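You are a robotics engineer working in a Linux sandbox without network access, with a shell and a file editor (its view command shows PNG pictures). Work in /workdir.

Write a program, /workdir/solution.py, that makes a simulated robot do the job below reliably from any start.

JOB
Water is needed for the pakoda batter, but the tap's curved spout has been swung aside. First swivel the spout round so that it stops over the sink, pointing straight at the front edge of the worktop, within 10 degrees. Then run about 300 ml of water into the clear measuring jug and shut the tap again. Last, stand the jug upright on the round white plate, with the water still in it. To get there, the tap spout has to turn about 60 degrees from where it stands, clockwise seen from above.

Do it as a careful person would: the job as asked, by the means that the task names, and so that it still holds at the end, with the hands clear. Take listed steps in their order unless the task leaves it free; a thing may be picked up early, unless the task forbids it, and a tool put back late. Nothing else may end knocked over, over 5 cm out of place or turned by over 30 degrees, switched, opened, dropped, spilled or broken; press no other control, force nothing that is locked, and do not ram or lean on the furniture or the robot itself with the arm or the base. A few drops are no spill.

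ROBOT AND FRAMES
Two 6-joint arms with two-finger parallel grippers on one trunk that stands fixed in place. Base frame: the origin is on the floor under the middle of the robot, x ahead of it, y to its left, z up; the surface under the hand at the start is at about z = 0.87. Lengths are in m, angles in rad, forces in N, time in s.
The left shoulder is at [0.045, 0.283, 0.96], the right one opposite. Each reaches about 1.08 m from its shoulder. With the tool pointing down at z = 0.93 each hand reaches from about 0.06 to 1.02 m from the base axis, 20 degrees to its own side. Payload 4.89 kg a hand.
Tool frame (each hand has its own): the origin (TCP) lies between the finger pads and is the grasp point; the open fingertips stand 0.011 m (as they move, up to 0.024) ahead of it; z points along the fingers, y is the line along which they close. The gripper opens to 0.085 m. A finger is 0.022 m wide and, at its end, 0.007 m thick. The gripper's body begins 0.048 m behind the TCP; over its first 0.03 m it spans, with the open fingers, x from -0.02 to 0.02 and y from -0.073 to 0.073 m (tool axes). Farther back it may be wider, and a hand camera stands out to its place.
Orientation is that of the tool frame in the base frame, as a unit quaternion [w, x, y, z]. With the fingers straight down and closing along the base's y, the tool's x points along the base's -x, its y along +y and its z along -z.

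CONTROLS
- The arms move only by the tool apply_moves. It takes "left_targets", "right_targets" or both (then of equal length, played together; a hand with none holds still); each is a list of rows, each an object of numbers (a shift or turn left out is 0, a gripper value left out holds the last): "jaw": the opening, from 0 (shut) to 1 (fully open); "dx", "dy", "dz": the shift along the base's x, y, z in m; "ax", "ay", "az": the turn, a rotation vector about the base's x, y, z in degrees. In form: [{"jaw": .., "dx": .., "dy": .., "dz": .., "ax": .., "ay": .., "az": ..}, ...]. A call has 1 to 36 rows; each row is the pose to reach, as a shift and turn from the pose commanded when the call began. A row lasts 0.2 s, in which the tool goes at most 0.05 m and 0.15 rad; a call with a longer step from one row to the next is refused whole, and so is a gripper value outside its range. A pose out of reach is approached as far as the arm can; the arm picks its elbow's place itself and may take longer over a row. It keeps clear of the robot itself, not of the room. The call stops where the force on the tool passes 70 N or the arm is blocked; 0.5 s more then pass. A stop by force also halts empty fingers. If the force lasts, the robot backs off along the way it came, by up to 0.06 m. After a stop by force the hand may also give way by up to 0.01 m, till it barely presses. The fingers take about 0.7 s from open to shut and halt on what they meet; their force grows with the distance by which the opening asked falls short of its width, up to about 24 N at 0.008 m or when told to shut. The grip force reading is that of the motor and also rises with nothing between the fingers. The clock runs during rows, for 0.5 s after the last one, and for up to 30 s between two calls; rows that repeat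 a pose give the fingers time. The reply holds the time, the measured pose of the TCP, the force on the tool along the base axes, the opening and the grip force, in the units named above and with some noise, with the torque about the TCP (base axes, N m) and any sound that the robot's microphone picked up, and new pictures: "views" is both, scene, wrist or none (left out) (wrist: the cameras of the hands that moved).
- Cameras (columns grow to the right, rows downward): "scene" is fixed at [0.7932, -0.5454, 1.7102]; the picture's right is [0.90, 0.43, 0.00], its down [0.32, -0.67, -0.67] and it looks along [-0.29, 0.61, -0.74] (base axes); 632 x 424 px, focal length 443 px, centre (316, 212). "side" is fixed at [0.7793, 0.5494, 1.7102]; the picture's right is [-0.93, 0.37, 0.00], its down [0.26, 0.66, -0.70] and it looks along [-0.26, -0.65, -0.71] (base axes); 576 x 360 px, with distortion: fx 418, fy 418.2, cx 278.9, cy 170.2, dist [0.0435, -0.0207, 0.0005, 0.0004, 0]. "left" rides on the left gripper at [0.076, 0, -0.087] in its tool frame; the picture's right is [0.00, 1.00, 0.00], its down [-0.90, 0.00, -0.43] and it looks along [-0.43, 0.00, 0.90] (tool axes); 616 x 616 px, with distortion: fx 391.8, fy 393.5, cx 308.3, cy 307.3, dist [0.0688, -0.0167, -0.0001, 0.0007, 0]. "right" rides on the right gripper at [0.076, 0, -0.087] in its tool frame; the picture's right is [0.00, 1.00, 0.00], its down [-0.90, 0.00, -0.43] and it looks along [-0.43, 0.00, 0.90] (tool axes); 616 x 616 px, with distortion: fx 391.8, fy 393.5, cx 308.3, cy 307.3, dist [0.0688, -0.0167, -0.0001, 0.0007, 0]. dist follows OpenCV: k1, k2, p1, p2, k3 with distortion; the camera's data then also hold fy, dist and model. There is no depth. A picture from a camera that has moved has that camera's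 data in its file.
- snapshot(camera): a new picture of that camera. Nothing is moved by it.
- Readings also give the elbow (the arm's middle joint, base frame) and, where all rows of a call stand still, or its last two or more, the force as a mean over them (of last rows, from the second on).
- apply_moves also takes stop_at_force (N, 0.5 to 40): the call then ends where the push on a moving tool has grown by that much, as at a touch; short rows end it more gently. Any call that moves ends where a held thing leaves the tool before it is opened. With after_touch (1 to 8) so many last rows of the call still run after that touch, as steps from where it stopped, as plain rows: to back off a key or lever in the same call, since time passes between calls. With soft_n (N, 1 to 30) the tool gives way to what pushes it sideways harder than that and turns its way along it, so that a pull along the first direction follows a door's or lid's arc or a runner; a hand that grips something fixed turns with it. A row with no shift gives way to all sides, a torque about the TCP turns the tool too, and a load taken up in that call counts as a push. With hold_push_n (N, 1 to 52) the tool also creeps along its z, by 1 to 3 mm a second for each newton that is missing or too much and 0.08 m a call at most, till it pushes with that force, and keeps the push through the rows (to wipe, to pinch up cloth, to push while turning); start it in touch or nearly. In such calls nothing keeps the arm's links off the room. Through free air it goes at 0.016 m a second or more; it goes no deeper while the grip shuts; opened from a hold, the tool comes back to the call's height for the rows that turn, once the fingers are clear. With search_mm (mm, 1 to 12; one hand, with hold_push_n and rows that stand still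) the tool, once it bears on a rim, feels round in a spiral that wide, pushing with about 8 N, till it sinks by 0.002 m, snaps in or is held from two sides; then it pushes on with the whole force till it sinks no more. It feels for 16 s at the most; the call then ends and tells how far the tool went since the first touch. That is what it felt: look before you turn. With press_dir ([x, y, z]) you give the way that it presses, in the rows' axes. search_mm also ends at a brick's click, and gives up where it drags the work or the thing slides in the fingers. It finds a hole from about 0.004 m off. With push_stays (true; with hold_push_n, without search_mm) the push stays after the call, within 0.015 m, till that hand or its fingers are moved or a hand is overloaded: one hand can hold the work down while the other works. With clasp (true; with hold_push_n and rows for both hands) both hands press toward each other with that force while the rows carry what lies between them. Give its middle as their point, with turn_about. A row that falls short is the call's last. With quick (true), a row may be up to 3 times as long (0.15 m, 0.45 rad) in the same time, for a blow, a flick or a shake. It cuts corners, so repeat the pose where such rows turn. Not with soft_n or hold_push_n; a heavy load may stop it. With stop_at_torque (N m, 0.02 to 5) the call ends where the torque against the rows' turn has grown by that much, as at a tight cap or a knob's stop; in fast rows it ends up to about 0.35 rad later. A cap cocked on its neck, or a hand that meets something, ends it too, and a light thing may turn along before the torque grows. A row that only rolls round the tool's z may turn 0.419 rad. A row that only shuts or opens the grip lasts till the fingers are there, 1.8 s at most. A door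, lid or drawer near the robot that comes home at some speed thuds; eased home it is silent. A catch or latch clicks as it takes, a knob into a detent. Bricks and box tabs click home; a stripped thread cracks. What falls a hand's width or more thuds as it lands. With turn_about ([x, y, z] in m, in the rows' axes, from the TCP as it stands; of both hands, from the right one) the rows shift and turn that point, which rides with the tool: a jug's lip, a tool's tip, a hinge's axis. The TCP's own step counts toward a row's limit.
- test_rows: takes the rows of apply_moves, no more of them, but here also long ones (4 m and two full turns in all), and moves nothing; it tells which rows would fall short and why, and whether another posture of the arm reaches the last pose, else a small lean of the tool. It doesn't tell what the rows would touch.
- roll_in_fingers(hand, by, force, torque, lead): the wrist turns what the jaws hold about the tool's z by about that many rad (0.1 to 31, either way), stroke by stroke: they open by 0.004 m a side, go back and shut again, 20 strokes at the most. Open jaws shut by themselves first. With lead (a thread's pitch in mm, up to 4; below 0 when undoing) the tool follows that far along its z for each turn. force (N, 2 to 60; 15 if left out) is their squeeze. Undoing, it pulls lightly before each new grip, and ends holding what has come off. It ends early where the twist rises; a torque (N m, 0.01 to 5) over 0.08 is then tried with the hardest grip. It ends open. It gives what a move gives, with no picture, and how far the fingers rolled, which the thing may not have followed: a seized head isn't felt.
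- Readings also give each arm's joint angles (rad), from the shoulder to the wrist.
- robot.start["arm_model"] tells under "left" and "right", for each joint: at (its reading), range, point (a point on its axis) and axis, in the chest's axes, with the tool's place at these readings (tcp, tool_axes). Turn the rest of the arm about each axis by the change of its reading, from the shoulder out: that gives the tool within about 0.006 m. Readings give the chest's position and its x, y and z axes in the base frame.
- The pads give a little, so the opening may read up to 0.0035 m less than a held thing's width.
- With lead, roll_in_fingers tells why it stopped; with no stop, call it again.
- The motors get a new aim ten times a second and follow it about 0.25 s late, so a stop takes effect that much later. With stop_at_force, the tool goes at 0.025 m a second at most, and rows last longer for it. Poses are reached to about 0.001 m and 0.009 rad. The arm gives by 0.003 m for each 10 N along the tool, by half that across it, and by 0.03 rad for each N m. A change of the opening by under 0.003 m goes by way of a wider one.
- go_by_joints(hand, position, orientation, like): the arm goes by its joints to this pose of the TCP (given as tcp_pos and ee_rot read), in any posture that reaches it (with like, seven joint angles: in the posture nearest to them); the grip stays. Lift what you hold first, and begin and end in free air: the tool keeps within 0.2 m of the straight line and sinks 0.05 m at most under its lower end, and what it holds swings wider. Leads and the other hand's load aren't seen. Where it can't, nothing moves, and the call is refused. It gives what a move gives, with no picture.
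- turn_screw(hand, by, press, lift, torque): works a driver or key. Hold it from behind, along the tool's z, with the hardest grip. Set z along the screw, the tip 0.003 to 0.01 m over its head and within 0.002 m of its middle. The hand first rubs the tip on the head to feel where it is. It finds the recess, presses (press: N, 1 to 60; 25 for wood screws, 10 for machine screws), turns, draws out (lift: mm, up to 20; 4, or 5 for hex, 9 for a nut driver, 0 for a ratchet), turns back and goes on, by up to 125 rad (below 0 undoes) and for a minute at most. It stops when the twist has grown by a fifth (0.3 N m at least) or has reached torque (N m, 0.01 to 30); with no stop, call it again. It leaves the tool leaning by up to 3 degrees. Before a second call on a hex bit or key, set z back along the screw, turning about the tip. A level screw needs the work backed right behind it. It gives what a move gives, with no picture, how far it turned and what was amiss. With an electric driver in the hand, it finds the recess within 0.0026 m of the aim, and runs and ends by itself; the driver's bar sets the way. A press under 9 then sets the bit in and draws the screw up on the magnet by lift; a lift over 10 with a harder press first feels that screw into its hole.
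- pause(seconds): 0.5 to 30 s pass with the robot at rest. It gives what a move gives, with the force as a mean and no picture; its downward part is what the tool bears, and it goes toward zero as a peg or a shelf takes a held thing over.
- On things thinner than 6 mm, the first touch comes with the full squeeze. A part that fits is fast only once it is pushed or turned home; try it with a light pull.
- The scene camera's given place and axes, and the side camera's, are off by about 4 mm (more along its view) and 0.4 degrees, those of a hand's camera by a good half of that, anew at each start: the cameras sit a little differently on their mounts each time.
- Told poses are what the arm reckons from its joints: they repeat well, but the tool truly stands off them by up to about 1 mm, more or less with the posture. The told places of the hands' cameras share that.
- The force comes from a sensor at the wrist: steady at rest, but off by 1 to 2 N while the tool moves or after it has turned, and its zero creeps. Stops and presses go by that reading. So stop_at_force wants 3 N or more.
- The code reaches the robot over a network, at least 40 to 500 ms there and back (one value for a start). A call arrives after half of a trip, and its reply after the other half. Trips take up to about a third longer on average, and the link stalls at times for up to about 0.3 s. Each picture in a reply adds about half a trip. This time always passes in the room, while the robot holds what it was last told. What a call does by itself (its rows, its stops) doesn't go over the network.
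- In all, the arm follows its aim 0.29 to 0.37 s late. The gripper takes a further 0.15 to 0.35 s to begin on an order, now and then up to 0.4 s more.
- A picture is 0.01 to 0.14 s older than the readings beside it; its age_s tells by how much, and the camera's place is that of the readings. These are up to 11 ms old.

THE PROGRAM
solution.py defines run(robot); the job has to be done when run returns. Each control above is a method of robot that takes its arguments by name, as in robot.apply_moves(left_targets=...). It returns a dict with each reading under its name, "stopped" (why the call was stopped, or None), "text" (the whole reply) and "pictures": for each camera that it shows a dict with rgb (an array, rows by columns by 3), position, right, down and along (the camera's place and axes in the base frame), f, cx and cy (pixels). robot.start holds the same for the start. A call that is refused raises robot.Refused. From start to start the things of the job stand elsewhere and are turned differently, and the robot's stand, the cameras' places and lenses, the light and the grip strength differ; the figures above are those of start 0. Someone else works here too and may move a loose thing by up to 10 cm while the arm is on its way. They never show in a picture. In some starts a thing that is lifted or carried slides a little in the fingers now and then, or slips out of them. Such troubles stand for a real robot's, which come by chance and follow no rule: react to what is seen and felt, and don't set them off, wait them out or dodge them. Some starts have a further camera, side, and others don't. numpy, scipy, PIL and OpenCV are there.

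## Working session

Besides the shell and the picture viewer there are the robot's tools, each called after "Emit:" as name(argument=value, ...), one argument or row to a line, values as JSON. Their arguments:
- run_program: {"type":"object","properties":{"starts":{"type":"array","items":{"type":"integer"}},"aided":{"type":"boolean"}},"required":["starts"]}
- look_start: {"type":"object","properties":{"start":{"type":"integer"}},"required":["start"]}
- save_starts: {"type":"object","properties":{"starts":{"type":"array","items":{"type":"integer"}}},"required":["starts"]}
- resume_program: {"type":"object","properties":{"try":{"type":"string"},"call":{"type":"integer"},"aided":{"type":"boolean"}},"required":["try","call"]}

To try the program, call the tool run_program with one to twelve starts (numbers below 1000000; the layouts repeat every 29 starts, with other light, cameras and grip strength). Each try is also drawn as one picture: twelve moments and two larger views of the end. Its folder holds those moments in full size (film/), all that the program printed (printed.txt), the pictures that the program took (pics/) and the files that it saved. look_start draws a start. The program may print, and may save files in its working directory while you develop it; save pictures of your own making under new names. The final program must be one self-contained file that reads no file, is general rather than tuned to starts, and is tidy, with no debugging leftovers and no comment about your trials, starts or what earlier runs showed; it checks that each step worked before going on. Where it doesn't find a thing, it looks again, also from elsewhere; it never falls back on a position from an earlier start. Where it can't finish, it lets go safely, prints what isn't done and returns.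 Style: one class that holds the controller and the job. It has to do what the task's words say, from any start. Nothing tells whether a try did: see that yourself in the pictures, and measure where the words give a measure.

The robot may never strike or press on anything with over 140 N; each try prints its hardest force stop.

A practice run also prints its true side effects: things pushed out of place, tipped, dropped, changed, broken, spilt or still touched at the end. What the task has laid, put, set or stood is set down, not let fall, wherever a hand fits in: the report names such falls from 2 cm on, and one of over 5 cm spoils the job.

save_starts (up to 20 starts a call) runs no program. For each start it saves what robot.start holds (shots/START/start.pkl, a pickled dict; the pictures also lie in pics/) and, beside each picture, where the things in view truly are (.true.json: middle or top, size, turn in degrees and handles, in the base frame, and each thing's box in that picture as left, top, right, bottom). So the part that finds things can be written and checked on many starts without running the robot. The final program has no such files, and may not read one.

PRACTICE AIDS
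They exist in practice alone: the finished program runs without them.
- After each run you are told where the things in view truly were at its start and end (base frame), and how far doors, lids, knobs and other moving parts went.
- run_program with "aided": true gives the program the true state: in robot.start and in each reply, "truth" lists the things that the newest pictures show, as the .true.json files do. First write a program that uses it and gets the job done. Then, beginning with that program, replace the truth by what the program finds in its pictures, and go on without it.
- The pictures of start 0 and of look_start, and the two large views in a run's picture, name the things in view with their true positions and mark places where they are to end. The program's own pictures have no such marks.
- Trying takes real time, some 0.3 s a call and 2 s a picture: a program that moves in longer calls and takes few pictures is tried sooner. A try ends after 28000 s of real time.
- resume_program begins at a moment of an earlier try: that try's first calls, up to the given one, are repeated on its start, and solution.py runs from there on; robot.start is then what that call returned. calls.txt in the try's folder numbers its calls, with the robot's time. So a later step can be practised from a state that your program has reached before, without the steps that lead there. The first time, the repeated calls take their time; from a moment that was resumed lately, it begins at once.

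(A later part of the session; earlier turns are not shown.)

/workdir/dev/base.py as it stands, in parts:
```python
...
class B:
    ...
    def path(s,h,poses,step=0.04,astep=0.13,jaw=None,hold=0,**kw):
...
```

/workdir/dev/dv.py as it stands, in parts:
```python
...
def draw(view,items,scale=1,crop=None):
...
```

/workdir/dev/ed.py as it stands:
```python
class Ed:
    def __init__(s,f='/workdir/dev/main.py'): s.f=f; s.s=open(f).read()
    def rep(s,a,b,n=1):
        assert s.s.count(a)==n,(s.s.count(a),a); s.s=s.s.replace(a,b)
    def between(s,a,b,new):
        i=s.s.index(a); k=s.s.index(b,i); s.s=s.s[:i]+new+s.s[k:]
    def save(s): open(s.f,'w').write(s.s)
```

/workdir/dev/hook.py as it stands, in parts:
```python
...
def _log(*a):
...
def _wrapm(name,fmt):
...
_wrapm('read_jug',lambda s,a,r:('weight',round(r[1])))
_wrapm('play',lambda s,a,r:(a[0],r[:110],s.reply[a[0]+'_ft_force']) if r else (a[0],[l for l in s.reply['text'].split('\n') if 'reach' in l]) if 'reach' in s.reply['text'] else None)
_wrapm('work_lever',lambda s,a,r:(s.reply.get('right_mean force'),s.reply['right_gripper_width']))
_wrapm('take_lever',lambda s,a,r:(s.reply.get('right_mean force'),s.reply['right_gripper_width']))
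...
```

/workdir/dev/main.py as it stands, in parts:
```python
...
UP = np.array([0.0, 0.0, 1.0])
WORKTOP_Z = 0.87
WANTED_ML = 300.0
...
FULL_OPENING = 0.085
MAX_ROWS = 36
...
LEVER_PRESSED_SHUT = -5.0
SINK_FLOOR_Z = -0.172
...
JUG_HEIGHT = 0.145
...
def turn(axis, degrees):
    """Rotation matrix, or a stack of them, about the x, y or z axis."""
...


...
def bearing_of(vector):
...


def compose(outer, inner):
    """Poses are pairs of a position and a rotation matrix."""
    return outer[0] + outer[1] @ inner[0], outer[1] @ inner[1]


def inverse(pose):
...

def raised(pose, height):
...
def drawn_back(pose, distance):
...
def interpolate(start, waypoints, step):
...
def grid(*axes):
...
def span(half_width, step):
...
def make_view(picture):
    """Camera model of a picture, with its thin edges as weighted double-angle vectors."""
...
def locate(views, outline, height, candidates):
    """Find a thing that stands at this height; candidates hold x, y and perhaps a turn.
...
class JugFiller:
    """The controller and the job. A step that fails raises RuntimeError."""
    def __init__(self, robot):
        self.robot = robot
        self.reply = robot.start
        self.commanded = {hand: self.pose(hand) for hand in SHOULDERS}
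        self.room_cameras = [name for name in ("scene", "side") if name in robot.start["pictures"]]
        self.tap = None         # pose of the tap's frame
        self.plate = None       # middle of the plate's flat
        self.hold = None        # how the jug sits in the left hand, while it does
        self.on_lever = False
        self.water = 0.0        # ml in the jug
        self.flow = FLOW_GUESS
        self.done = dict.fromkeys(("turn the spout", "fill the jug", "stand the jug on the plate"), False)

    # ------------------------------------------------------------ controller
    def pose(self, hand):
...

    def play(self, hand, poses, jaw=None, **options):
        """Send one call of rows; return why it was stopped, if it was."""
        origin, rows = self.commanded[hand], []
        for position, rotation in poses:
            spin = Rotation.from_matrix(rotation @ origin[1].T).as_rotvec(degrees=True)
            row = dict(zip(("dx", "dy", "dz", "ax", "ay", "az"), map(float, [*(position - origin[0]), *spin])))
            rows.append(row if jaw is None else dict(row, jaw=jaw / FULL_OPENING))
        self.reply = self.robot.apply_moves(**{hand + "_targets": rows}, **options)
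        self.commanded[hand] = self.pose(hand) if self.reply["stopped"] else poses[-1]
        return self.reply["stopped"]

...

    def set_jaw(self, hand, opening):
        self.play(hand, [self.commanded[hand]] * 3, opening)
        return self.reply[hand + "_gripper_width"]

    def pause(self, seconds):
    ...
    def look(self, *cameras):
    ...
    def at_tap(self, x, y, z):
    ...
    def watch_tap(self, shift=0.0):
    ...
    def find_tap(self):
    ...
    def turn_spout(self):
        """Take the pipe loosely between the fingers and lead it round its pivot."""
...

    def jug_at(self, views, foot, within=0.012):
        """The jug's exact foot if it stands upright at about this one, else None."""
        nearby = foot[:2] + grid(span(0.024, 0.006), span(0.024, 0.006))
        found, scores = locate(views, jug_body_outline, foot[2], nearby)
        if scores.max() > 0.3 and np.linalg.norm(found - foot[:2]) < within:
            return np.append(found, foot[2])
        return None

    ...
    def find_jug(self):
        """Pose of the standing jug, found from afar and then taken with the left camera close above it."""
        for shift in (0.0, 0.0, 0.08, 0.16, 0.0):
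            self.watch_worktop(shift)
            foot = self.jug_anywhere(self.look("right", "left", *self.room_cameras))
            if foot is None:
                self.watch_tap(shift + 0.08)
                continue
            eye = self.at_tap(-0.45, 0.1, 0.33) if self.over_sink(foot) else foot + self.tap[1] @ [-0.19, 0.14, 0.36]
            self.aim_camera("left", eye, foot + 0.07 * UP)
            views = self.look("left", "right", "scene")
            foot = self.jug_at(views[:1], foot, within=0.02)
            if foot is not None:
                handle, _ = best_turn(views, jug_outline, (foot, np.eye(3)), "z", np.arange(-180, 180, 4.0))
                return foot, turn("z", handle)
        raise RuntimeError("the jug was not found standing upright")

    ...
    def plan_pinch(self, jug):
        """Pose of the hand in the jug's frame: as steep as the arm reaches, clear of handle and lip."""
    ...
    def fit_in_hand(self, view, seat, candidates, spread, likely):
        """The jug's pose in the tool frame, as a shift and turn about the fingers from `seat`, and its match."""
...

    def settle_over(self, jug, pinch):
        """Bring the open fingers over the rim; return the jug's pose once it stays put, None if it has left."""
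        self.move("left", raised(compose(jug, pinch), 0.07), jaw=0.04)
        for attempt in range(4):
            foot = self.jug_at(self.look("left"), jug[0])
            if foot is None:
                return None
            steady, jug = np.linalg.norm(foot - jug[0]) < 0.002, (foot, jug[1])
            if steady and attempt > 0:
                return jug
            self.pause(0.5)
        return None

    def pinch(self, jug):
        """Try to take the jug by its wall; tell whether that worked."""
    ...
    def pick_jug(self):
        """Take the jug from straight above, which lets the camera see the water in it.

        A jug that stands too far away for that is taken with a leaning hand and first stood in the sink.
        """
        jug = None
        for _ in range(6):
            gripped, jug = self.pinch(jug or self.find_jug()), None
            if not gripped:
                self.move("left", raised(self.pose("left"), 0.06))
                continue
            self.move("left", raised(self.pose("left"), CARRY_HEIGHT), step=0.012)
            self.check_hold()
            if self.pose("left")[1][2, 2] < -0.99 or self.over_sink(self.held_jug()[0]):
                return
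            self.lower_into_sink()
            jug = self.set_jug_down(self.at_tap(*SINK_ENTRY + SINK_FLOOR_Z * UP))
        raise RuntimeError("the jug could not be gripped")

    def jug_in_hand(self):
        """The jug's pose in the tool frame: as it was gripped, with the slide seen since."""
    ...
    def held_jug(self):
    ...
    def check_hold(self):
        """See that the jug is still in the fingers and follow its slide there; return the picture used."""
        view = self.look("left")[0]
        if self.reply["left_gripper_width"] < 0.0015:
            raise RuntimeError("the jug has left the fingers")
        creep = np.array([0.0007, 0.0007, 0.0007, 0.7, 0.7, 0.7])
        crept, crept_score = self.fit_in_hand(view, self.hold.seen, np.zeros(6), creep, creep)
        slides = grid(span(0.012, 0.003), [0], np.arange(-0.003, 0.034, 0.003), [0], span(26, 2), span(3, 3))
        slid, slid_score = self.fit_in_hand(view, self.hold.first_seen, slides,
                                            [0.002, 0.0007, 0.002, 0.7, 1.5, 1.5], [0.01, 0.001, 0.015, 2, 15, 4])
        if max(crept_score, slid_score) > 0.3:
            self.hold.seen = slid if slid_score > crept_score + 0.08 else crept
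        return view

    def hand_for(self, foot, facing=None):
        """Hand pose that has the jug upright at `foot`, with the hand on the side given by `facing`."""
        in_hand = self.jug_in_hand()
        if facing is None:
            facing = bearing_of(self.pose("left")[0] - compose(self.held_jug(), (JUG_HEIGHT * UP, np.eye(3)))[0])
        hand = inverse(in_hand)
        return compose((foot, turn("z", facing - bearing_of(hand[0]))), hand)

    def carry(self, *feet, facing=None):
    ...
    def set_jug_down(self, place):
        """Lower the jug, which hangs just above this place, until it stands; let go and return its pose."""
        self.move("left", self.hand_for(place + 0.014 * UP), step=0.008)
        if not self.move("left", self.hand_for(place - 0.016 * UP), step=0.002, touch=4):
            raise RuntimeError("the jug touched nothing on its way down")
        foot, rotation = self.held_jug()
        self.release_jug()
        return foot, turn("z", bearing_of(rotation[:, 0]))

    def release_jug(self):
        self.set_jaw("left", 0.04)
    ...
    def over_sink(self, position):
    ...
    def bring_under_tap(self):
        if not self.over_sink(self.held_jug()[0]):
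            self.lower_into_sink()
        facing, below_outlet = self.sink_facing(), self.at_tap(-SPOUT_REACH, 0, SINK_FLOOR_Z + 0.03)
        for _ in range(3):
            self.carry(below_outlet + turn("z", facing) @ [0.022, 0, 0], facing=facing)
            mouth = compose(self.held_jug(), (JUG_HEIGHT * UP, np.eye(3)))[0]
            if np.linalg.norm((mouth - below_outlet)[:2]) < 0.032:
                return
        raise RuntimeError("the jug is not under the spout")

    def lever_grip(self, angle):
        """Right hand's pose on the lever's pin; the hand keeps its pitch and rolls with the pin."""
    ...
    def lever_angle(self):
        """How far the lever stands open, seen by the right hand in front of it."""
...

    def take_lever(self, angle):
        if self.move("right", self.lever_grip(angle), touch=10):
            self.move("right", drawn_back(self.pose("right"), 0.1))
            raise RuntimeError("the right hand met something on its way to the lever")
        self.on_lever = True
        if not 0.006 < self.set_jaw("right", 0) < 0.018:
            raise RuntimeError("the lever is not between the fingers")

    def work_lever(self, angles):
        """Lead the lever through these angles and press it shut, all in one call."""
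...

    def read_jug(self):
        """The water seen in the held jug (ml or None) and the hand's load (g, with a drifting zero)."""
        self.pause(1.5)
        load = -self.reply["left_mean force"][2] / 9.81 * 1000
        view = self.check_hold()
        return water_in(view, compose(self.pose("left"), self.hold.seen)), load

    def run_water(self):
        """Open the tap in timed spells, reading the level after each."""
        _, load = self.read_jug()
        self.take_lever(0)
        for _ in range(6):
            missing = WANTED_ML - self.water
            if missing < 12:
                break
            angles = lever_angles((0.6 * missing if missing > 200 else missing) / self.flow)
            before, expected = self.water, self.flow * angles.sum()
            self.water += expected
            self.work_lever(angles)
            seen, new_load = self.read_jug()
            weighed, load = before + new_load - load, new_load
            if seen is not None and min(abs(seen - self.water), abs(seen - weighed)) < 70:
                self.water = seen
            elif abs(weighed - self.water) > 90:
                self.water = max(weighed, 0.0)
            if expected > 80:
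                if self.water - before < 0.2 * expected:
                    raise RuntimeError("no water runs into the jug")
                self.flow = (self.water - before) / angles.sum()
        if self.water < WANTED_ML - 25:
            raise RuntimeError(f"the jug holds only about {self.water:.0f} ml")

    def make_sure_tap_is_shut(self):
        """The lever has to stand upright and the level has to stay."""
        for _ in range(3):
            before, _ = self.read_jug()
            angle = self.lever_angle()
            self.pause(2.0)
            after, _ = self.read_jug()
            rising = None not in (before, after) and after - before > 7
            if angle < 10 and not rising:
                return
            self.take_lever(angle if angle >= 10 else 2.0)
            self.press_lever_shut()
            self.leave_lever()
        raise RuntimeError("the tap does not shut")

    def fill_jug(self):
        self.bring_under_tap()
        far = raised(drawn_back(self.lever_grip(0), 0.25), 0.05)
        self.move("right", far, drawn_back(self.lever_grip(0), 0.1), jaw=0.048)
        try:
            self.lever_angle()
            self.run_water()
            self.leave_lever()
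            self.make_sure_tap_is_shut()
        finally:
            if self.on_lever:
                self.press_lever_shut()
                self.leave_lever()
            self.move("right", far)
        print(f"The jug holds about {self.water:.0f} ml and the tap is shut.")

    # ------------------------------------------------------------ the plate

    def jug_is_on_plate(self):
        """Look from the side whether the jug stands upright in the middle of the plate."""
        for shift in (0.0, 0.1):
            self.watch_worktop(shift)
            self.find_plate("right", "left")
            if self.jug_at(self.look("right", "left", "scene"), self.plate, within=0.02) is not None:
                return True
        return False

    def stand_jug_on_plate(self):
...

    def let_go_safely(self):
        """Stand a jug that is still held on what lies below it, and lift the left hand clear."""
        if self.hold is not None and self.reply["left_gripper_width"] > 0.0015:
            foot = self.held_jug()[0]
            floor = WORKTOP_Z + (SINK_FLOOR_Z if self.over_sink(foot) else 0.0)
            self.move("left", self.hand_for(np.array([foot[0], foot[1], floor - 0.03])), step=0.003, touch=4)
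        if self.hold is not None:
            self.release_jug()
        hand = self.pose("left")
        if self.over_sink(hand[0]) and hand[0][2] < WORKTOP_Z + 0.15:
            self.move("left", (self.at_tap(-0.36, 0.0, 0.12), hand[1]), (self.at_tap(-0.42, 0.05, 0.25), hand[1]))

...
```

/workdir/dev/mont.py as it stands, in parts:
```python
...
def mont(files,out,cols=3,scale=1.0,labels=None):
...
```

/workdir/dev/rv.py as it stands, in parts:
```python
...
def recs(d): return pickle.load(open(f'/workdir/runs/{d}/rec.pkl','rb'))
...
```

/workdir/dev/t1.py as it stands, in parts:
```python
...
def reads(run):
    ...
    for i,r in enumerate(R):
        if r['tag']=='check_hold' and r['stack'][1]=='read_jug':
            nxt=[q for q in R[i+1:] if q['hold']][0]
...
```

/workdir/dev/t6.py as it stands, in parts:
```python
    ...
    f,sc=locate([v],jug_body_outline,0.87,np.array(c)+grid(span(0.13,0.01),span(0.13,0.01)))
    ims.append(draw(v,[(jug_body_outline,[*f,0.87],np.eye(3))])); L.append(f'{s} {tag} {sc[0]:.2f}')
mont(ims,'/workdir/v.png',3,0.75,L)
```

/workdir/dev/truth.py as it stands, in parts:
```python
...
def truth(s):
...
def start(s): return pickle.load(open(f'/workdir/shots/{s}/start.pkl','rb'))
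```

View /workdir/v.png

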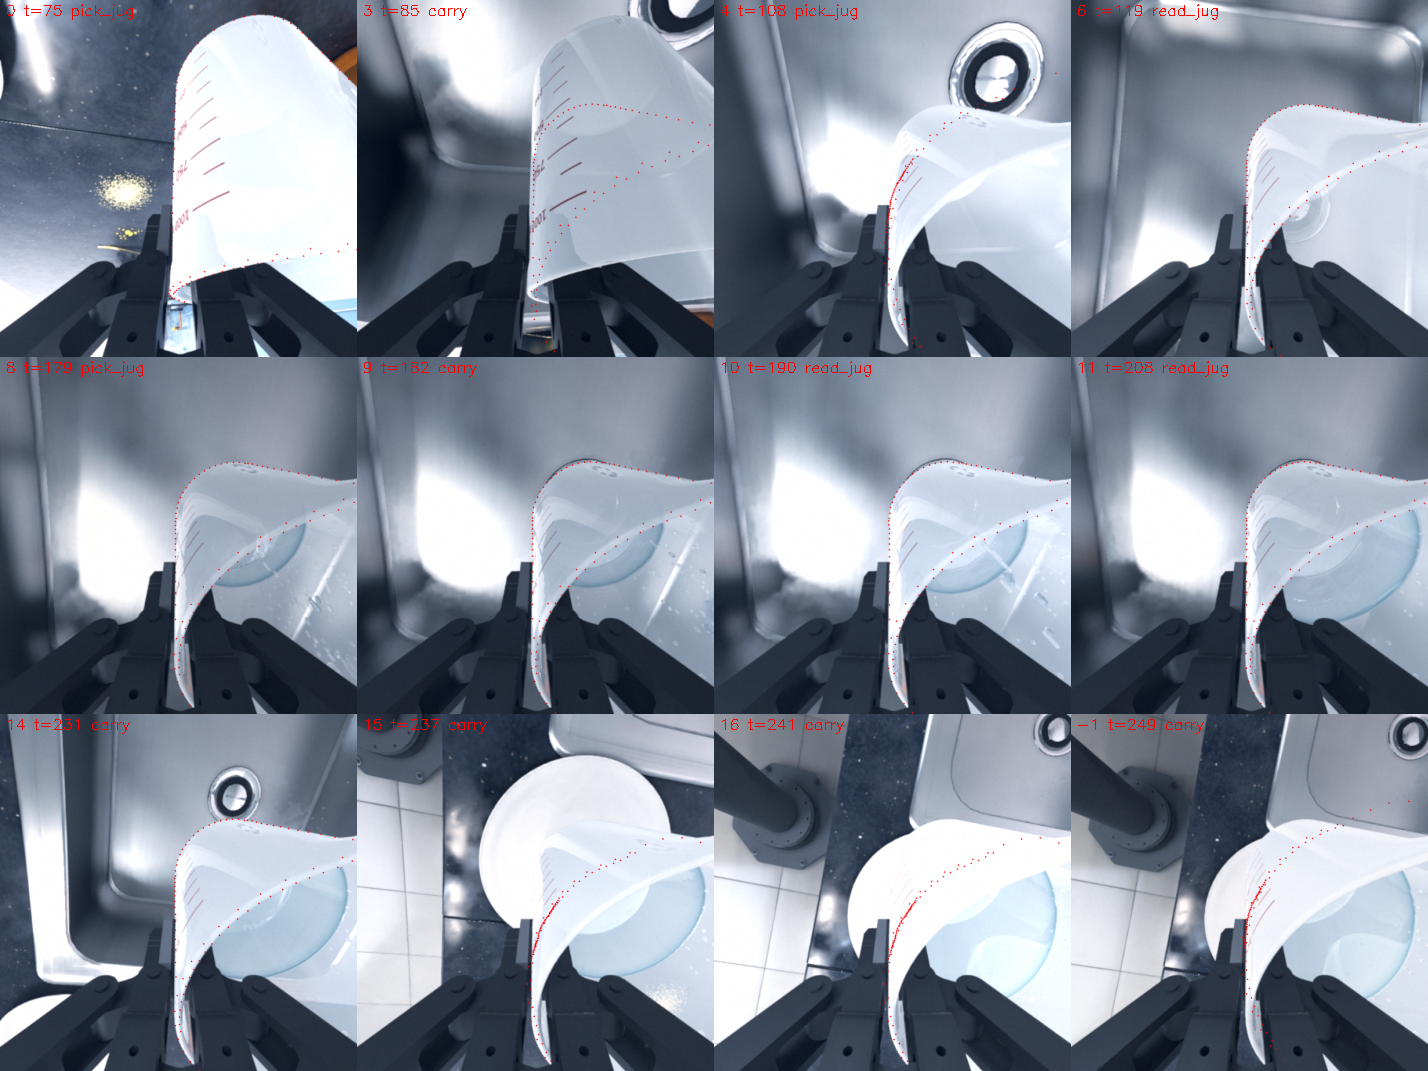

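```bash
cd /workdir; grep -rl "test_rows" dev/*.py | head; grep -rh -i -A2 "test_rows\|would fall short\|all rows" runs/00[1-6]*/printed.txt | head -12 | cut -c1-500; cd dev; cat > t12.py <<'E'
from t1 import *
import glob,os,sys
def sim(run):
    R=recs(run); j=JugFiller.__new__(JugFiller); out=[]; first=None
    for r in R:
        if r['tag']!='check_hold': continue
        j.reply=r['last']
        if first is None or not np.allclose(first[0],r['hold']['first'][0]): first=seen=r['hold']['first']; out.append('|')
        v=make_view(r['pic'])
        slides=grid(span(0.009,0.003),[0],np.arange(-0.006,0.022,0.003),[0],span(10,2),span(3,3))
        new,sc=j.fit_in_hand(v,seen,slides,[0.002,0.0007,0.002,0.7,1.5,1.5],[0.005,0.001,0.01,1.5,4,3])
        c=np.array([0.0007]*3+[0.7]*3); near,un=j.fit_in_hand(v,seen,np.zeros(6),c,c)
        d=compose(new,inverse(seen)); ang=Rotation.from_matrix(d[1]).as_rotvec(degrees=True)
        take=sc>un+0.08
        if np.linalg.norm(d[0])>0.0035 or np.linalg.norm(ang)>3.5 or take: out.append('t%.0f %.2f/%.2f%s%s%s'%(r['last']['time_s'],un,sc,(d[0]*1000).round().astype(int),ang.round().astype(int),'*' if take else ''))
        elif un<0.5: out.append('%.2f'%un)
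        seen=new if take else near
    d=compose(seen,inverse(first))
    return run+' '+' '.join(out)+' total %s'%(d[0]*1000).round().astype(int)
from multiprocessing import Pool
runs=sorted(os.path.basename(d) for a in sys.argv[1:] for d in glob.glob(f'../runs/{a}*'))
with Pool(2) as p: print('\n'.join(p.map(sim,runs)))
E
time OMP_NUM_THREADS=1 python3 t12.py 010 011 012 013
```

```text
010_start31 | total [0 0 0]
010_start32 | t135 0.65/0.64[-2  0  5][-1  0 -1] total [0 0 3]
011_start40 | total [ 1  0 -1]
011_start41 | total [0 1 0]
011_start42 | total [ 1 -1  1]
011_start43 | total [0 1 0]
011_start44 | total [ 0  0 -1]
011_start45 | total [ 0 -1  0]
011_start46 | total [ 1 -1  1]
011_start47 | t109 0.69/0.71[-1 -1  3][0 0 0] total [ 0 -1  0]
011_start48 | t68 0.59/0.69[-1 -1  8][-1  1  0]* t106 0.74/0.75[ 1  1 -4][0 0 1] total [ 0 -1  9]
011_start49 | t65 0.72/0.74[ 0 -1  4][-1  0  0] t104 0.72/0.73[-1 -1  4][ 0  0 -1] t110 0.73/0.73[-1 -1  4][ 0  0 -1] total [0 0 1]
011_start50 | total [0 0 0]
011_start51 | 0.38 total [-1  0  2]
012_start53 | | total [0 1 0]
012_start56 | t61 0.64/0.64[1 0 2][ 0 -4  0] | t149 0.54/0.57[-2  0  3][ 0  0 -2] total [1 0 2]
012_start63 | | t113 0.67/0.78[0 0 6][0 1 0]* t185 0.71/0.72[-1  0  5][0 0 0] total [1 0 8]
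012_start64 | total [ 0 -1  0]
013_start52 | t75 0.44/0.69[-3  0  2][ 0 -5 -6]* | t158 0.66/0.73[-2 -1  5][ 0  0 -3] t163 0.61/0.61[-2  0  3][ 0  1 -1] total [-1  0  6]
013_start54 | total [ 0 -1  0]
013_start55 | total [0 0 0]
013_start57 | total [ 0  0 -1]
013_start59 | | total [1 0 1]
013_start60 | | 0.46 | 0.40 0.42 0.48 total [1 1 0]
013_start62 | total [0 0 0]
013_start65 | t54 0.65/0.70[ 4  0 -5][ 0 -1  1] t89 0.69/0.68[2 0 4][ 0 -1 -2] total [ 2  0 -3]
013_start66 | t129 0.63/0.75[2 0 5][0 0 2]* t135 0.71/0.72[0 0 6][0 0 0] total [3 0 8]
013_start67 | t59 0.57/0.75[-1  0  6][ 0 -2 -1]* t134 0.68/0.69[-1  1  7][-1  3  0] total [0 0 9]
013_start68 | | t87 0.73/0.75[0 0 4][0 0 0] 0.46 total [0 0 5]
013_start87 | total [0 1 1]
real	1m22.867s
user	2m37.588s
sys	0m1.709s
```

```bash
cd /workdir; grep -n -E "^(7[0-9]|8[0-9]) " runs/013_start60/calls.txt | cut -d: -f2 | paste -sd';'; cp dev/main.py dev/main_v3.py; cat dev/main.py > solution.py; cat >> solution.py <<'E'
def run(robot):
    j=JugFiller(robot); j.tap=np.array([0.9632,0.1573,0.87]),turn('z',0.24)
    origin=j.pose('right')
    for angles in ([7,14,20,14,7,0,-5],[0,-2]):
        rows=[]
        for position,rotation in map(j.lever_grip,angles):
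            spin=Rotation.from_matrix(rotation@origin[1].T).as_rotvec(degrees=True)
            rows.append(dict(zip(("dx","dy","dz","ax","ay","az"),map(float,[*(position-origin[0]),*spin]))))
        r=robot.test_rows(right_targets=rows); print({k:v for k,v in r.items() if k!='pictures'})
    j.work_lever([7,14,20,14,7]); print({k:v for k,v in j.reply.items() if k!='pictures'})
E
```

```text
70 99.5 s apply_moves;71 102.7 s apply_moves;72 102.9 s snapshot;73 105.2 s apply_moves;74 105.4 s snapshot;75 107.5 s apply_moves;76 107.7 s snapshot;77 110.4 s apply_moves;78 110.6 s snapshot;79 116.2 s apply_moves;80 116.4 s snapshot;81 118.8 s pause;82 119.0 s snapshot;83 124.8 s apply_moves;84 127.0 s apply_moves;85 128.2 s apply_moves;86 130.4 s pause;87 130.6 s snapshot;88 132.7 s apply_moves;89 134.7 s apply_moves
```

Emit:
resume_program(
  try="013_start60",
  call=84,
)

```text
start 60: the program ran to its end; ended at 129 s after 3 calls; force stops 0; side effects: jug is still touched; sink unit sink tap lever is still touched; picture: runs/014_start60/film.png
truly, at the start (base frame, m): tap spout middle [0.921, 0.088, 1.142], turned to 60.0 degrees (shut 0.0, open 60.0); measuring jug middle [0.793, -0.197, 0.942], turned -102.0 degrees; side plate top [0.55, -0.21, 0.876], turned -90.0 degrees
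truly, at the end (base frame, m): tap spout middle [0.882, 0.155, 1.142], turned to -0.0 degrees (shut 0.0, open 60.0); measuring jug middle [0.746, 0.156, 0.804], turned -105.0 degrees; side plate top [0.55, -0.21, 0.876], turned -90.0 degrees; tap lever middle [0.959, 0.096, 0.942], turned to 2.7 degrees (shut 0.0, open 40.0); bottle of washing-up liquid middle [0.94, -0.2, 0.994], turned -90.0 degrees; plug middle [0.954, 0.345, 0.886], turned -90.0 degrees; lid middle [0.94, -0.2, 1.109], turned -90.0 degrees; side plate middle [0.55, -0.21, 0.88], turned -90.0 degrees; sponge middle [0.85, 0.5, 0.886]
truly, parts that move: tap spout turns from 0 (shut) to 60 (open) degrees: 60 at the start, -0 to 60 on the way, -0 at the end; tap lever turns from 0 (shut) to 40 (open) degrees: 0 at the start, 0 to 2.7 on the way, 2.7 at the end; kitchen scale tare button slides from 0 (shut) to 2 (open) mm: -0 at the start, -0 to -0 on the way, -0 at the end
{'stopped': None, 'text': 'right hand would fall short: row 1, 2, 3, 4, 5 (row 1: the arm would meet the other arm; short by 0.003 m and 0.035 rad; another posture of the arm reaches the last pose)', 'right hand would fall short': 'row 1, 2, 3, 4, 5 (row 1: the arm would meet the other arm; short by 0.003 m and 0.035 rad; another posture of the arm reaches the last pose)'}
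{'stopped': None, 'text': 'every row is in reach', 'every row is in reach': ''}
{'stopped': None, 'text': "time_s: 128.4\nleft_tcp_pos: [0.6966, 0.1423, 0.8509]\nleft_ee_rot: [-0.149, 0.654, 0.718, 0.185]\nleft_ft_force: [-1.9, -0.5, -0.1]\nleft_ft_torque: [-0.05, -0.2, -0.13]\nleft_gripper_width: 0.0048\nleft_finger_force: 32.4\nleft_joint angles: [0.372, 0.744, 0.0, 1.339, 1.923, 2.025, -1.07]\nleft_elbow: [0.3248, 0.309, 1.273]\nright_tcp_pos: [0.951, 0.0876, 1.0116]\nright_ee_rot: [0.486, -0.263, 0.822, 0.14]\nright_ft_force: [2.0, 2.1, -0.1]\nright_ft_torque: [1.07, 0.17, -0.08]\nright_gripper_width: 0.0124\nright_finger_force: 34.8\nright_joint angles: [0.335, 1.096, 0.0, 0.763, 2.904, 1.349, -0.155]\nright_elbow: [0.4148, -0.2889, 1.1539]\nright hand out of reach, approached as far as the arm can: row 1 (row 1: the arm would meet the other arm; short by 0.003 m and 0.035 rad)\nright joints allow a turn about the tool's z of: [3.142, -2.793]\nchest position: [0.0002, 0.0002, 0.96]\nchest axes: [[1.0, 0.0, -0.0001], [0.0, 1.0, -0.0001], [0.0001, 0.0001, 1.0]]", 'time_s': 128.4, 'left_tcp_pos': [0.6966, 0.1423, 0.8509], 'left_ee_rot': [-0.149, 0.654, 0.718, 0.185], 'left_ft_force': [-1.9, -0.5, -0.1], 'left_ft_torque': [-0.05, -0.2, -0.13], 'left_gripper_width': 0.0048, 'left_finger_force': 32.4, 'left_joint angles': [0.372, 0.744, 0.0, 1.339, 1.923, 2.025, -1.07], 'left_elbow': [0.3248, 0.309, 1.273], 'right_tcp_pos': [0.951, 0.0876, 1.0116], 'right_ee_rot': [0.486, -0.263, 0.822, 0.14], 'right_ft_force': [2.0, 2.1, -0.1], 'right_ft_torque': [1.07, 0.17, -0.08], 'right_gripper_width': 0.0124, 'right_finger_force': 34.8, 'right_joint angles': [0.335, 1.096, 0.0, 0.763, 2.904, 1.349, -0.155], 'right_elbow': [0.4148, -0.2889, 1.1539], 'right hand out of reach, approached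 as far as the arm can': 'row 1 (row 1: the arm would meet the other arm; short by 0.003 m and 0.035 rad)', "right joints allow a turn about the tool's z of": [3.142, -2.793], 'chest position': [0.0002, 0.0002, 0.96], 'chest axes': [[1.0, 0.0, -0.0001], [0.0, 1.0, -0.0001], [0.0001, 0.0001, 1.0]]}
```

```bash
cd /workdir/dev; cat > t13.py <<'E'
from t1 import *
ims=[];L=[]
R=recs('013_start60'); S=[q for q in R if q['tag'] in('settle_over',)]
for r,c,z,h in ((S[1],[0.8253,-0.1917],0.87,-100),(S[6],[0.7033,0.0878],0.699,-100),(S[7],[0.7376,0.1984],0.698,-92)):
    v=make_view(r['pic']); f,sc=locate([v],jug_body_outline,z,np.array(c)+grid(span(0.024,0.006),span(0.024,0.006)))
    ims.append(draw(v,[(jug_body_outline,[*f,z],np.eye(3))])); L.append(f'{sc[0]:.2f}')
    for dz in (-0.009,-0.006,-0.003,0,0.003,0.006,0.009):
        f,sc=locate([v],jug_body_outline,z+dz,np.array(c)+grid(span(0.024,0.006),span(0.024,0.006))); print(dz,f,sc)
mont(ims,'/workdir/v.png',3,0.75,L)
E
python3 t13.py; grep -h -A1 -E "plan_pinch" ../runs/013*/log.txt | grep -v "^--" | paste - - | awk '{print $6,$7,$NF}' | sort | paste -sd' '
```

```text
-0.009 [ 0.828 -0.205] [0.273]
-0.006 [ 0.827 -0.201] [0.277]
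-0.003 [ 0.826 -0.196] [0.296]
0 [ 0.825 -0.192] [0.336]
0.003 [ 0.825 -0.191] [0.382]
0.006 [ 0.825 -0.191] [0.31]
0.009 [ 0.824 -0.191] [0.295]
-0.009 [0.71  0.075] [0.235]
-0.006 [0.704 0.087] [0.275]
-0.003 [0.703 0.087] [0.303]
0 [0.703 0.088] [0.381]
0.003 [0.702 0.088] [0.409]
0.006 [0.702 0.088] [0.302]
0.009 [0.701 0.089] [0.243]
-0.009 [0.738 0.198] [0.453]
-0.006 [0.738 0.198] [0.467]
-0.003 [0.737 0.198] [0.472]
0 [0.738 0.198] [0.523]
0.003 [0.737 0.199] [0.524]
0.006 [0.737 0.199] [0.422]
0.009 [0.737 0.199] [0.376]
86 heading [0.52] 86 heading [0.56] pitch 60 [0.34] pitch 70 [0.54] pitch 70 [0.58] pitch 70 [0.64] pitch 79 [0.58] pitch 86 [0.45] pitch 86 [0.51] pitch 86 [0.53] pitch 86 [0.56] pitch 86 [0.57] pitch 86 [0.57] pitch 86 [0.57] pitch 86 [0.58] pitch 86 [0.62] pitch 86 [0.63] pitch 86 [0.64] pitch 86 [0.65] pitch 86 [0.77]
```

View /workdir/v.png

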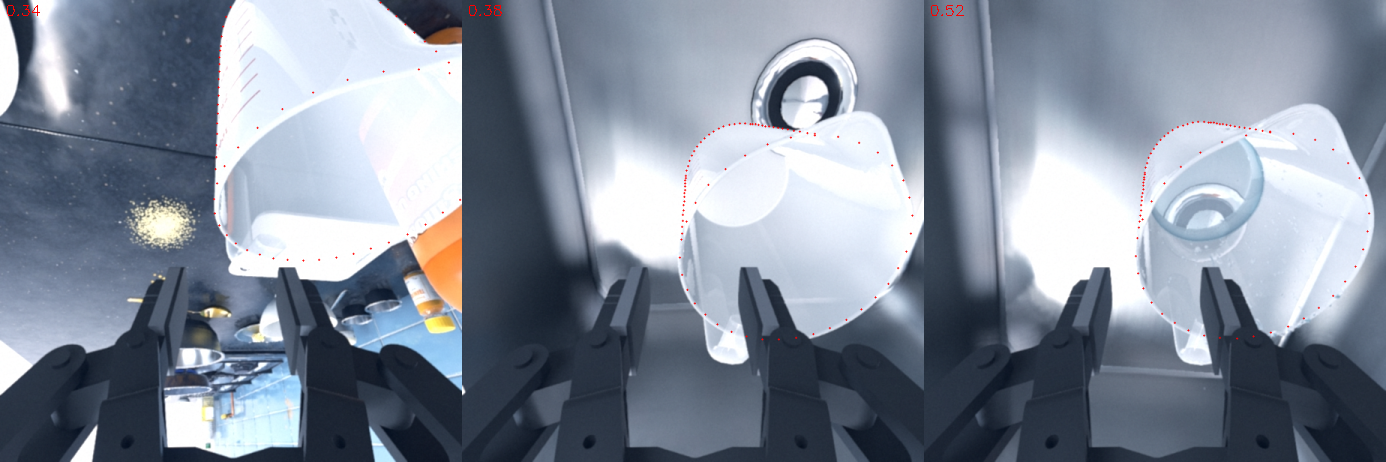

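```bash
cd /workdir/dev; python3 - <<'E'
from ed import Ed
e=Ed()
e.between('    def play(self, hand, poses','    def set_jaw','''    def rows(self, hand, poses, jaw=None):
        origin, rows = self.commanded[hand], []
        for position, rotation in poses:
            spin = Rotation.from_matrix(rotation @ origin[1].T).as_rotvec(degrees=True)
            row = dict(zip(("dx", "dy", "dz", "ax", "ay", "az"), map(float, [*(position - origin[0]), *spin])))
            rows.append(row if jaw is None else dict(row, jaw=jaw / FULL_OPENING))
        return {hand + "_targets": rows}

    def can_reach(self, hand, poses):
        return "fall short" not in self.robot.test_rows(**self.rows(hand, poses))["text"]

    def play(self, hand, poses, jaw=None, **options):
        """Send one call of rows; tell whether it ran to its end."""
        self.reply = self.robot.apply_moves(**self.rows(hand, poses, jaw), **options)
        finished = not self.reply["stopped"] and "out of reach" not in self.reply["text"]
        self.commanded[hand] = poses[-1] if finished else self.pose(hand)
        return finished

    def move(self, hand, *waypoints, step=0.04, jaw=None, touch=None):
        """Go through the waypoints; with `touch` (N), stop at a touch and tell whether there was one."""
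        poses = interpolate(self.commanded[hand], waypoints, step)
        poses.append(poses[-1])
        options = {} if touch is None else {"stop_at_force": touch}
        for first in range(0, len(poses), MAX_ROWS):
            if not self.play(hand, poses[first:first + MAX_ROWS], jaw, **options):
                break
        self.commanded[hand] = self.pose(hand)
        if self.reply["stopped"] and touch is not None:
            return True
        if self.reply["stopped"]:
            raise RuntimeError(f"the {hand} hand was stopped: {self.reply['stopped']}")
        if np.linalg.norm(self.pose(hand)[0] - poses[-1][0]) > 0.02:
            raise RuntimeError(f"the {hand} hand fell short of its aim")
        return False

''')
e.rep('''        self.on_lever = False
        self.water = 0.0        # ml in the jug
''','''        self.on_lever = False
        self.tap_was_opened = False
        self.water = 0.0        # ml in the jug
''')
e.rep('''        self.done = dict.fromkeys(("turn the spout", "fill the jug", "stand the jug on the plate"), False)
''','''        self.done = {"turn the spout": False, "run 300 ml into the jug": False, "shut the tap": True,
                     "stand the jug on the plate": False}
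''')
e.rep('''    def jug_at(self, views, foot, within=0.012):''','''    def jug_at(self, views, foot, within=0.012, least_match=0.22):''')
e.rep('if scores.max() > 0.3 and np.linalg.norm(found - foot[:2]) < within:','if scores.max() > least_match and np.linalg.norm(found - foot[:2]) < within:')
e.rep('self.jug_at(views[:1], foot, within=0.02)','self.jug_at(views[:1], foot, 0.02, 0.3)')
e.rep('self.plate, within=0.02) is not None','self.plate, 0.02, 0.4) is not None')
e.between('        slides = grid(span(0.012','        if max(crept_score','''        slides = grid(span(0.009, 0.003), [0], np.arange(-0.006, 0.025, 0.003), [0], span(10, 2), span(3, 3))
        slid, slid_score = self.fit_in_hand(view, self.hold.seen, slides,
                                            [0.002, 0.0007, 0.002, 0.7, 1.5, 1.5], [0.005, 0.001, 0.01, 1.5, 4, 3])
''')
e.rep('''        if max(crept_score, slid_score) > 0.3:
            self.hold.seen = slid if slid_score > crept_score + 0.08 else crept
''','''        if slid_score > max(crept_score + 0.08, 0.5):
            self.hold.seen = slid
        elif crept_score > 0.3:
            self.hold.seen = crept
''')
e.rep('''            mouth = compose(self.held_jug(), (JUG_HEIGHT * UP, np.eye(3)))[0]
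            if np.linalg.norm((mouth - below_outlet)[:2]) < 0.032:
                return
''','''            foot, rotation = self.held_jug()
            mouth = foot + JUG_HEIGHT * rotation[:, 2]
            if np.linalg.norm((mouth - below_outlet)[:2]) < 0.032 and lean_of(rotation[:, 2]) < 4:
                return
''')
e.rep('the jug is not under the spout','the jug does not hang upright under the spout')
e.rep('if self.pose("left")[1][2, 2] < -0.99 or','if lean_of(-self.pose("left")[1][:, 2]) < 8 or')
e.rep('''def compose(outer, inner):''','''def lean_of(direction):
    return np.degrees(np.arctan2(np.hypot(direction[0], direction[1]), direction[2]))


def compose(outer, inner):''')
e.rep('''        in_hand = self.jug_in_hand()
        if facing is None:
            facing = bearing_of(self.pose("left")[0] - compose(self.held_jug(), (JUG_HEIGHT * UP, np.eye(3)))[0])
        hand = inverse(in_hand)
''','''        if facing is None:
            position, rotation = self.held_jug()
            facing = bearing_of(self.pose("left")[0] - position - JUG_HEIGHT * rotation[:, 2])
        hand = inverse(self.jug_in_hand())
''')
e.between('    def take_lever(self, angle):','    def read_jug','''    def lever_standby(self):
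        return raised(drawn_back(self.lever_grip(0), 0.25), 0.05)

    def face_lever(self):
        """Bring the right hand before the lever and return the lever's angle."""
        self.move("right", self.lever_standby(), drawn_back(self.lever_grip(0), 0.1), jaw=0.048)
        return self.lever_angle()

    def take_lever(self, angle):
        if self.move("right", self.lever_grip(angle), touch=10):
            self.move("right", drawn_back(self.pose("right"), 0.1))
            raise RuntimeError("the right hand met something on its way to the lever")
        self.on_lever = True
        if not 0.006 < self.set_jaw("right", 0) < 0.018:
            raise RuntimeError("the lever is not between the fingers")

    def work_lever(self, angles):
        """Lead the lever through these angles and press it shut, all in one call."""
        stroke = [self.lever_grip(angle) for angle in [*angles, 0.0] + [LEVER_PRESSED_SHUT] * 3]
        if not self.can_reach("right", stroke):
            raise RuntimeError("the right arm has no room to work the lever")
        self.tap_was_opened, self.done["shut the tap"] = True, False
        if not self.play("right", stroke):
            raise RuntimeError("the lever's stroke was cut short")

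    def press_lever_shut(self):
        self.play("right", interpolate(self.commanded["right"], [self.lever_grip(LEVER_PRESSED_SHUT)] * 3, 0.01))

    def leave_lever(self):
        self.set_jaw("right", 0.048)
        self.on_lever = False
        self.move("right", drawn_back(self.lever_grip(0), 0.1))

    def shut_lever(self, seen_angle):
        """Take the lever, whose angle a picture tells only roughly, and press it home."""
        self.take_lever(seen_angle if seen_angle >= 10 else 2.0)
        self.press_lever_shut()
        self.leave_lever()

''')
e.rep('''            before, expected = self.water, self.flow * angles.sum()
            self.water += expected
            self.work_lever(angles)
''','''            self.work_lever(angles)
            before, expected = self.water, self.flow * angles.sum()
            self.water += expected
''')
e.between('            if angle < 10 and not rising:','    # ------------------------------------------------------------ the plate','''            if angle < 10 and not rising:
                self.done["shut the tap"] = True
                return
            self.shut_lever(angle)
        raise RuntimeError("the tap does not shut")

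    def fill_jug(self):
        self.bring_under_tap()
        try:
            self.face_lever()
            self.run_water()
            self.leave_lever()
            self.make_sure_tap_is_shut()
        finally:
            self.withdraw_from_lever()
        print(f"The jug holds about {self.water:.0f} ml and the tap is shut.")

    def withdraw_from_lever(self):
        if self.on_lever:
            self.press_lever_shut()
            self.leave_lever()
        self.move("right", self.lever_standby())

''')
e.between('    def let_go_safely(self):','def run(robot):','''    def put_jug_aside(self):
        """Stand a jug that is still held on what lies below it, and lift the left hand clear."""
        if self.hold is not None and self.reply["left_gripper_width"] > 0.0015:
            foot = self.held_jug()[0]
            floor = WORKTOP_Z + (SINK_FLOOR_Z if self.over_sink(foot) else 0.0)
            self.move("left", raised(self.pose("left"), floor - 0.03 - foot[2]), step=0.003, touch=4)
        if self.hold is not None:
            self.release_jug()
        position, rotation = self.pose("left")
        if self.tap is not None and self.over_sink(position) and position[2] < WORKTOP_Z + 0.15:
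            self.move("left", (self.at_tap(-0.36, 0.0, 0.12), rotation), (self.at_tap(-0.42, 0.05, 0.25), rotation))

    def shut_tap_if_in_doubt(self):
        if self.done["shut the tap"]:
            return
        try:
            if not self.on_lever:
                self.shut_lever(self.face_lever())
                self.done["shut the tap"] = self.lever_angle() < 10
        finally:
            self.withdraw_from_lever()

    def do_job(self):
        """Do the steps in their order, as far as they are not found done already."""
        if self.tap is None:
            self.find_tap()
        self.turn_spout()
        self.done["turn the spout"] = True
        self.pick_jug()
        if self.tap_was_opened:
            self.water = self.read_jug()[0] or 0.0
        if self.water < WANTED_ML - 25:
            self.done["run 300 ml into the jug"] = False
            self.fill_jug()
        self.done["run 300 ml into the jug"] = abs(self.water - WANTED_ML) < 40
        self.stand_jug_on_plate()
        self.done["stand the jug on the plate"] = True

    def attempt(self, step):
        try:
            step()
            return True
        except (RuntimeError, self.robot.Refused) as trouble:
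            print(f"Trouble: {trouble}.")
            return False

    def run(self):
        for _ in range(4):
            if self.attempt(self.do_job):
                break
            self.attempt(self.put_jug_aside)
            self.attempt(self.shut_tap_if_in_doubt)
            if self.hold is not None or self.on_lever:
                break
        left_over = [step for step, done in self.done.items() if not done]
        print("Not done: " + ", ".join(left_over) + "." if left_over else "The job is done.")


''')
e.save()
h=Ed('/workdir/dev/hook.py')
h.between("_wrapm('play'","_wrapm('work_lever'","_wrapm('play',lambda s,a,r:None if r else (a[0],s.reply['stopped'] and s.reply['stopped'][:110],s.reply[a[0]+'_ft_force'],[l for l in s.reply['text'].split('\\n') if 'reach' in l]))\n")
h.save()
E
python3 -c "import main"; cat > t14.py <<'E'
from dv import *
from collections import Counter
rng=np.random.default_rng(0); C=Counter(); bad=[]
j=JugFiller.__new__(JugFiller)
for s in range(29):
    t=truth(s); j.tap=np.array([*t['tap'],0.87]),np.eye(3); c=Counter()
    for k in range(40):
        a=rng.uniform(0,6.283); p=t['jug']+rng.uniform(0.03,0.1)*np.array([np.cos(a),np.sin(a)]); q=p-t['tap']
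        if q[1]>-0.31 or np.linalg.norm(q-[-0.02,-0.355])<0.1 or np.linalg.norm(p-t['plate'])<0.15: continue
        jug=np.array([*p,0.87]),turn('z',t['handle']+rng.uniform(-10,10))
        try: r=j.plan_pinch(jug); k=round(np.degrees(np.arcsin(-r[1][2,2]))/10)*10
        except RuntimeError: k='no'; bad.append((s,p.round(2)))
        c[k]+=1; C[k]+=1
    if c[50] or c['no']: print(s,dict(c))
print(C,bad)
E
python3 t14.py
```

```text
2 {50: 9, 60: 4, 70: 2, 90: 5, 'no': 3, 80: 2}
5 {90: 2, 50: 5, 80: 6, 70: 4, 60: 3}
10 {60: 13, 90: 10, 70: 5, 50: 4, 80: 1}
16 {90: 9, 70: 4, 50: 5, 60: 4, 80: 4}
24 {70: 6, 60: 9, 90: 2, 50: 3, 80: 1}
27 {90: 14, 'no': 1, 50: 3, 80: 1, 70: 3, 60: 6}
Counter({90: 470, 80: 107, 70: 104, 60: 59, 50: 29, 'no': 4}) [(2, array([ 0.84, -0.27])), (2, array([ 0.85, -0.24])), (2, array([ 0.83, -0.28])), (27, array([ 0.8 , -0.28]))]
```

```bash
cd /workdir/dev; python3 - <<'E'
from ed import Ed
e=Ed()
e.rep('''        for pitch, depth in ((90, 0.026), (80, 0.025), (70, 0.023), (60, 0.019), (50, 0.016)):''','''        for pitch, depth in PINCHES:''')
e.rep('''PINCH_RADIUS = 0.057
''','''PINCH_RADIUS = 0.057
PINCHES = (90, 0.026), (80, 0.025), (70, 0.023), (60, 0.019), (50, 0.016), (42, 0.014)  # pitch, depth under the rim
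''')
e.between('''        for attempt in range(4):
            foot = self.jug_at''','''    def pinch(self, jug):''','''        for _ in range(4):
            foot = self.jug_at(self.look("left"), jug[0])
            if foot is None:
                return None
            steady, jug = np.linalg.norm(foot - jug[0]) < 0.003, (foot, jug[1])
            if steady:
                return jug
        return None

''')
e.rep("return the jug's pose once it stays put, None if it has left.","return the jug's pose as seen from there, None if it has left.")
e.save()
E
python3 t14.py | tail -1; cat > faults.py <<'E'

# ======== dev fault injection ========
def _drop(j):
    j.set_jaw('left',0.03); j.pause(1.0); j.move('left',raised(j.pose('left'),0.03)); j.set_jaw('left',0); _log('DROPPED')
def _once(name,when,act,after=True):
    f=getattr(JugFiller,name); st={'n':0,'fired':False}
    def g(s,*a,**k):
        st['n']+=1; go=not st['fired'] and when(s,st['n'],a)
        if go: st['fired']=True
        if go and not after: act(s)
        r=f(s,*a,**k)
        if go and after: act(s)
        return r
    setattr(JugFiller,name,g)
def _force(pitches,side=None):
    f=JugFiller.plan_pinch
    def g(s,jug):
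        global PINCHES
        keep=PINCHES
        if not s.over_sink(jug[0]): PINCHES=[p for p in keep if p[0] in pitches]
        try: return f(s,jug)
        finally: PINCHES=keep
    JugFiller.plan_pinch=g
def _shove(to):
    def act(j):
        global PINCHES
        keep=PINCHES; PINCHES=[p for p in keep if p[0]<=42]
        while not j.pinch(j.find_jug()): j.move('left',raised(j.pose('left'),0.06))
        PINCHES=keep
        j.move('left',raised(j.pose('left'),0.02),step=0.012); j.carry(np.array([*to,0.89])); j.set_jug_down(np.array([*to,0.87])); j.watch_tap(); _log('SHOVED')
    _once('pick_jug',lambda s,n,a:True,act,after=False)
def _scenario(name,robot):
    global WANTED_ML
    if name=='p50': _force([50])
    if name=='p42': _force([42])
    if name=='far2': _shove([0.835,-0.27])
    if name=='far27': _shove([0.80,-0.28])
    if name=='drop_worktop': _once('check_hold',lambda s,n,a:True,_drop,after=False)
    if name=='drop_sink': _once('work_lever',lambda s,n,a:True,_drop)
    if name=='drop_high': _once('check_hold',lambda s,n,a:s.over_sink(s.held_jug()[0]),_drop,after=False)
    if name=='drop_plate': _once('check_hold',lambda s,n,a:s.plate is not None,_drop,after=False)
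    if name=='plate':
        def act(s): s.plate=s.plate+[0.05,0.07,0]
        _once('find_plate',lambda s,n,a:True,act); robot.start['pictures'].pop('side',None)
    if name=='topup':
        f=JugFiller.run_water
        def g(s):
            global WANTED_ML
            WANTED_ML=240.; f(s)
            for extra in (14,20,30):
                s.leave_lever(); s.water=s.read_jug()[0]; WANTED_ML=s.water+extra; _log('TOPUP',s.water,extra); f(s)
            WANTED_ML=300.
        JugFiller.run_water=g
    if name=='left_open':
        def act(s):
            s.play('right',[s.lever_grip(a) for a in (3,6,6)]); s.set_jaw('right',0.048); s.on_lever=False; s.move('right',drawn_back(s.lever_grip(6),0.1)); _log('LEFT OPEN'); raise RuntimeError('injected')
        _once('work_lever',lambda s,n,a:True,act)
    if name=='drip':
        def act(s):
            s.play('right',[s.lever_grip(a) for a in (2,5,5)]); _log('DRIP')
        _once('leave_lever',lambda s,n,a:True,act,after=False)
_run=run
def run(robot):
    for key,name in _PLAN:
        if np.allclose(key,robot.start['left_tcp_pos']+robot.start['right_tcp_pos'],atol=6e-4): print('scenario',name); _scenario(name,robot)
    _run(robot)
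E
cat > mkf.py <<'E'
import sys; from truth import start
plan=[(list(start(int(a.split('=')[0]))['left_tcp_pos'])+list(start(int(a.split('=')[0]))['right_tcp_pos']),a.split('=')[1]) for a in sys.argv[1:]]
open('/workdir/solution.py','w').write(''.join(open('/workdir/dev/'+f).read() for f in ('main.py','hook.py','faults.py'))+'_PLAN=%r\n'%plan)
E
python3 mkf.py 2=far2 5=p50 24=p42 0=drop_worktop 1=drop_sink 3=drop_plate 4=plate 7=topup 8=left_open 9=drip; tail -1 ../solution.py | cut -c1-300
```

```text
Counter({90: 470, 80: 107, 70: 104, 60: 59, 50: 29, 40: 4}) []
_PLAN=[([0.5143, 0.2231, 1.2155, 0.3408, -0.1855, 1.3238], 'far2'), ([0.4426, 0.1703, 1.2565, 0.4193, -0.222, 1.2742], 'p50'), ([0.364, 0.1328, 1.2723, 0.4394, -0.1777, 1.2556], 'p42'), ([0.4055, 0.2459, 1.264, 0.353, -0.1612, 1.3103], 'drop_worktop'), ([0.3658, 0.1287, 1.2812, 0.4306, -0.1994, 1.26
```

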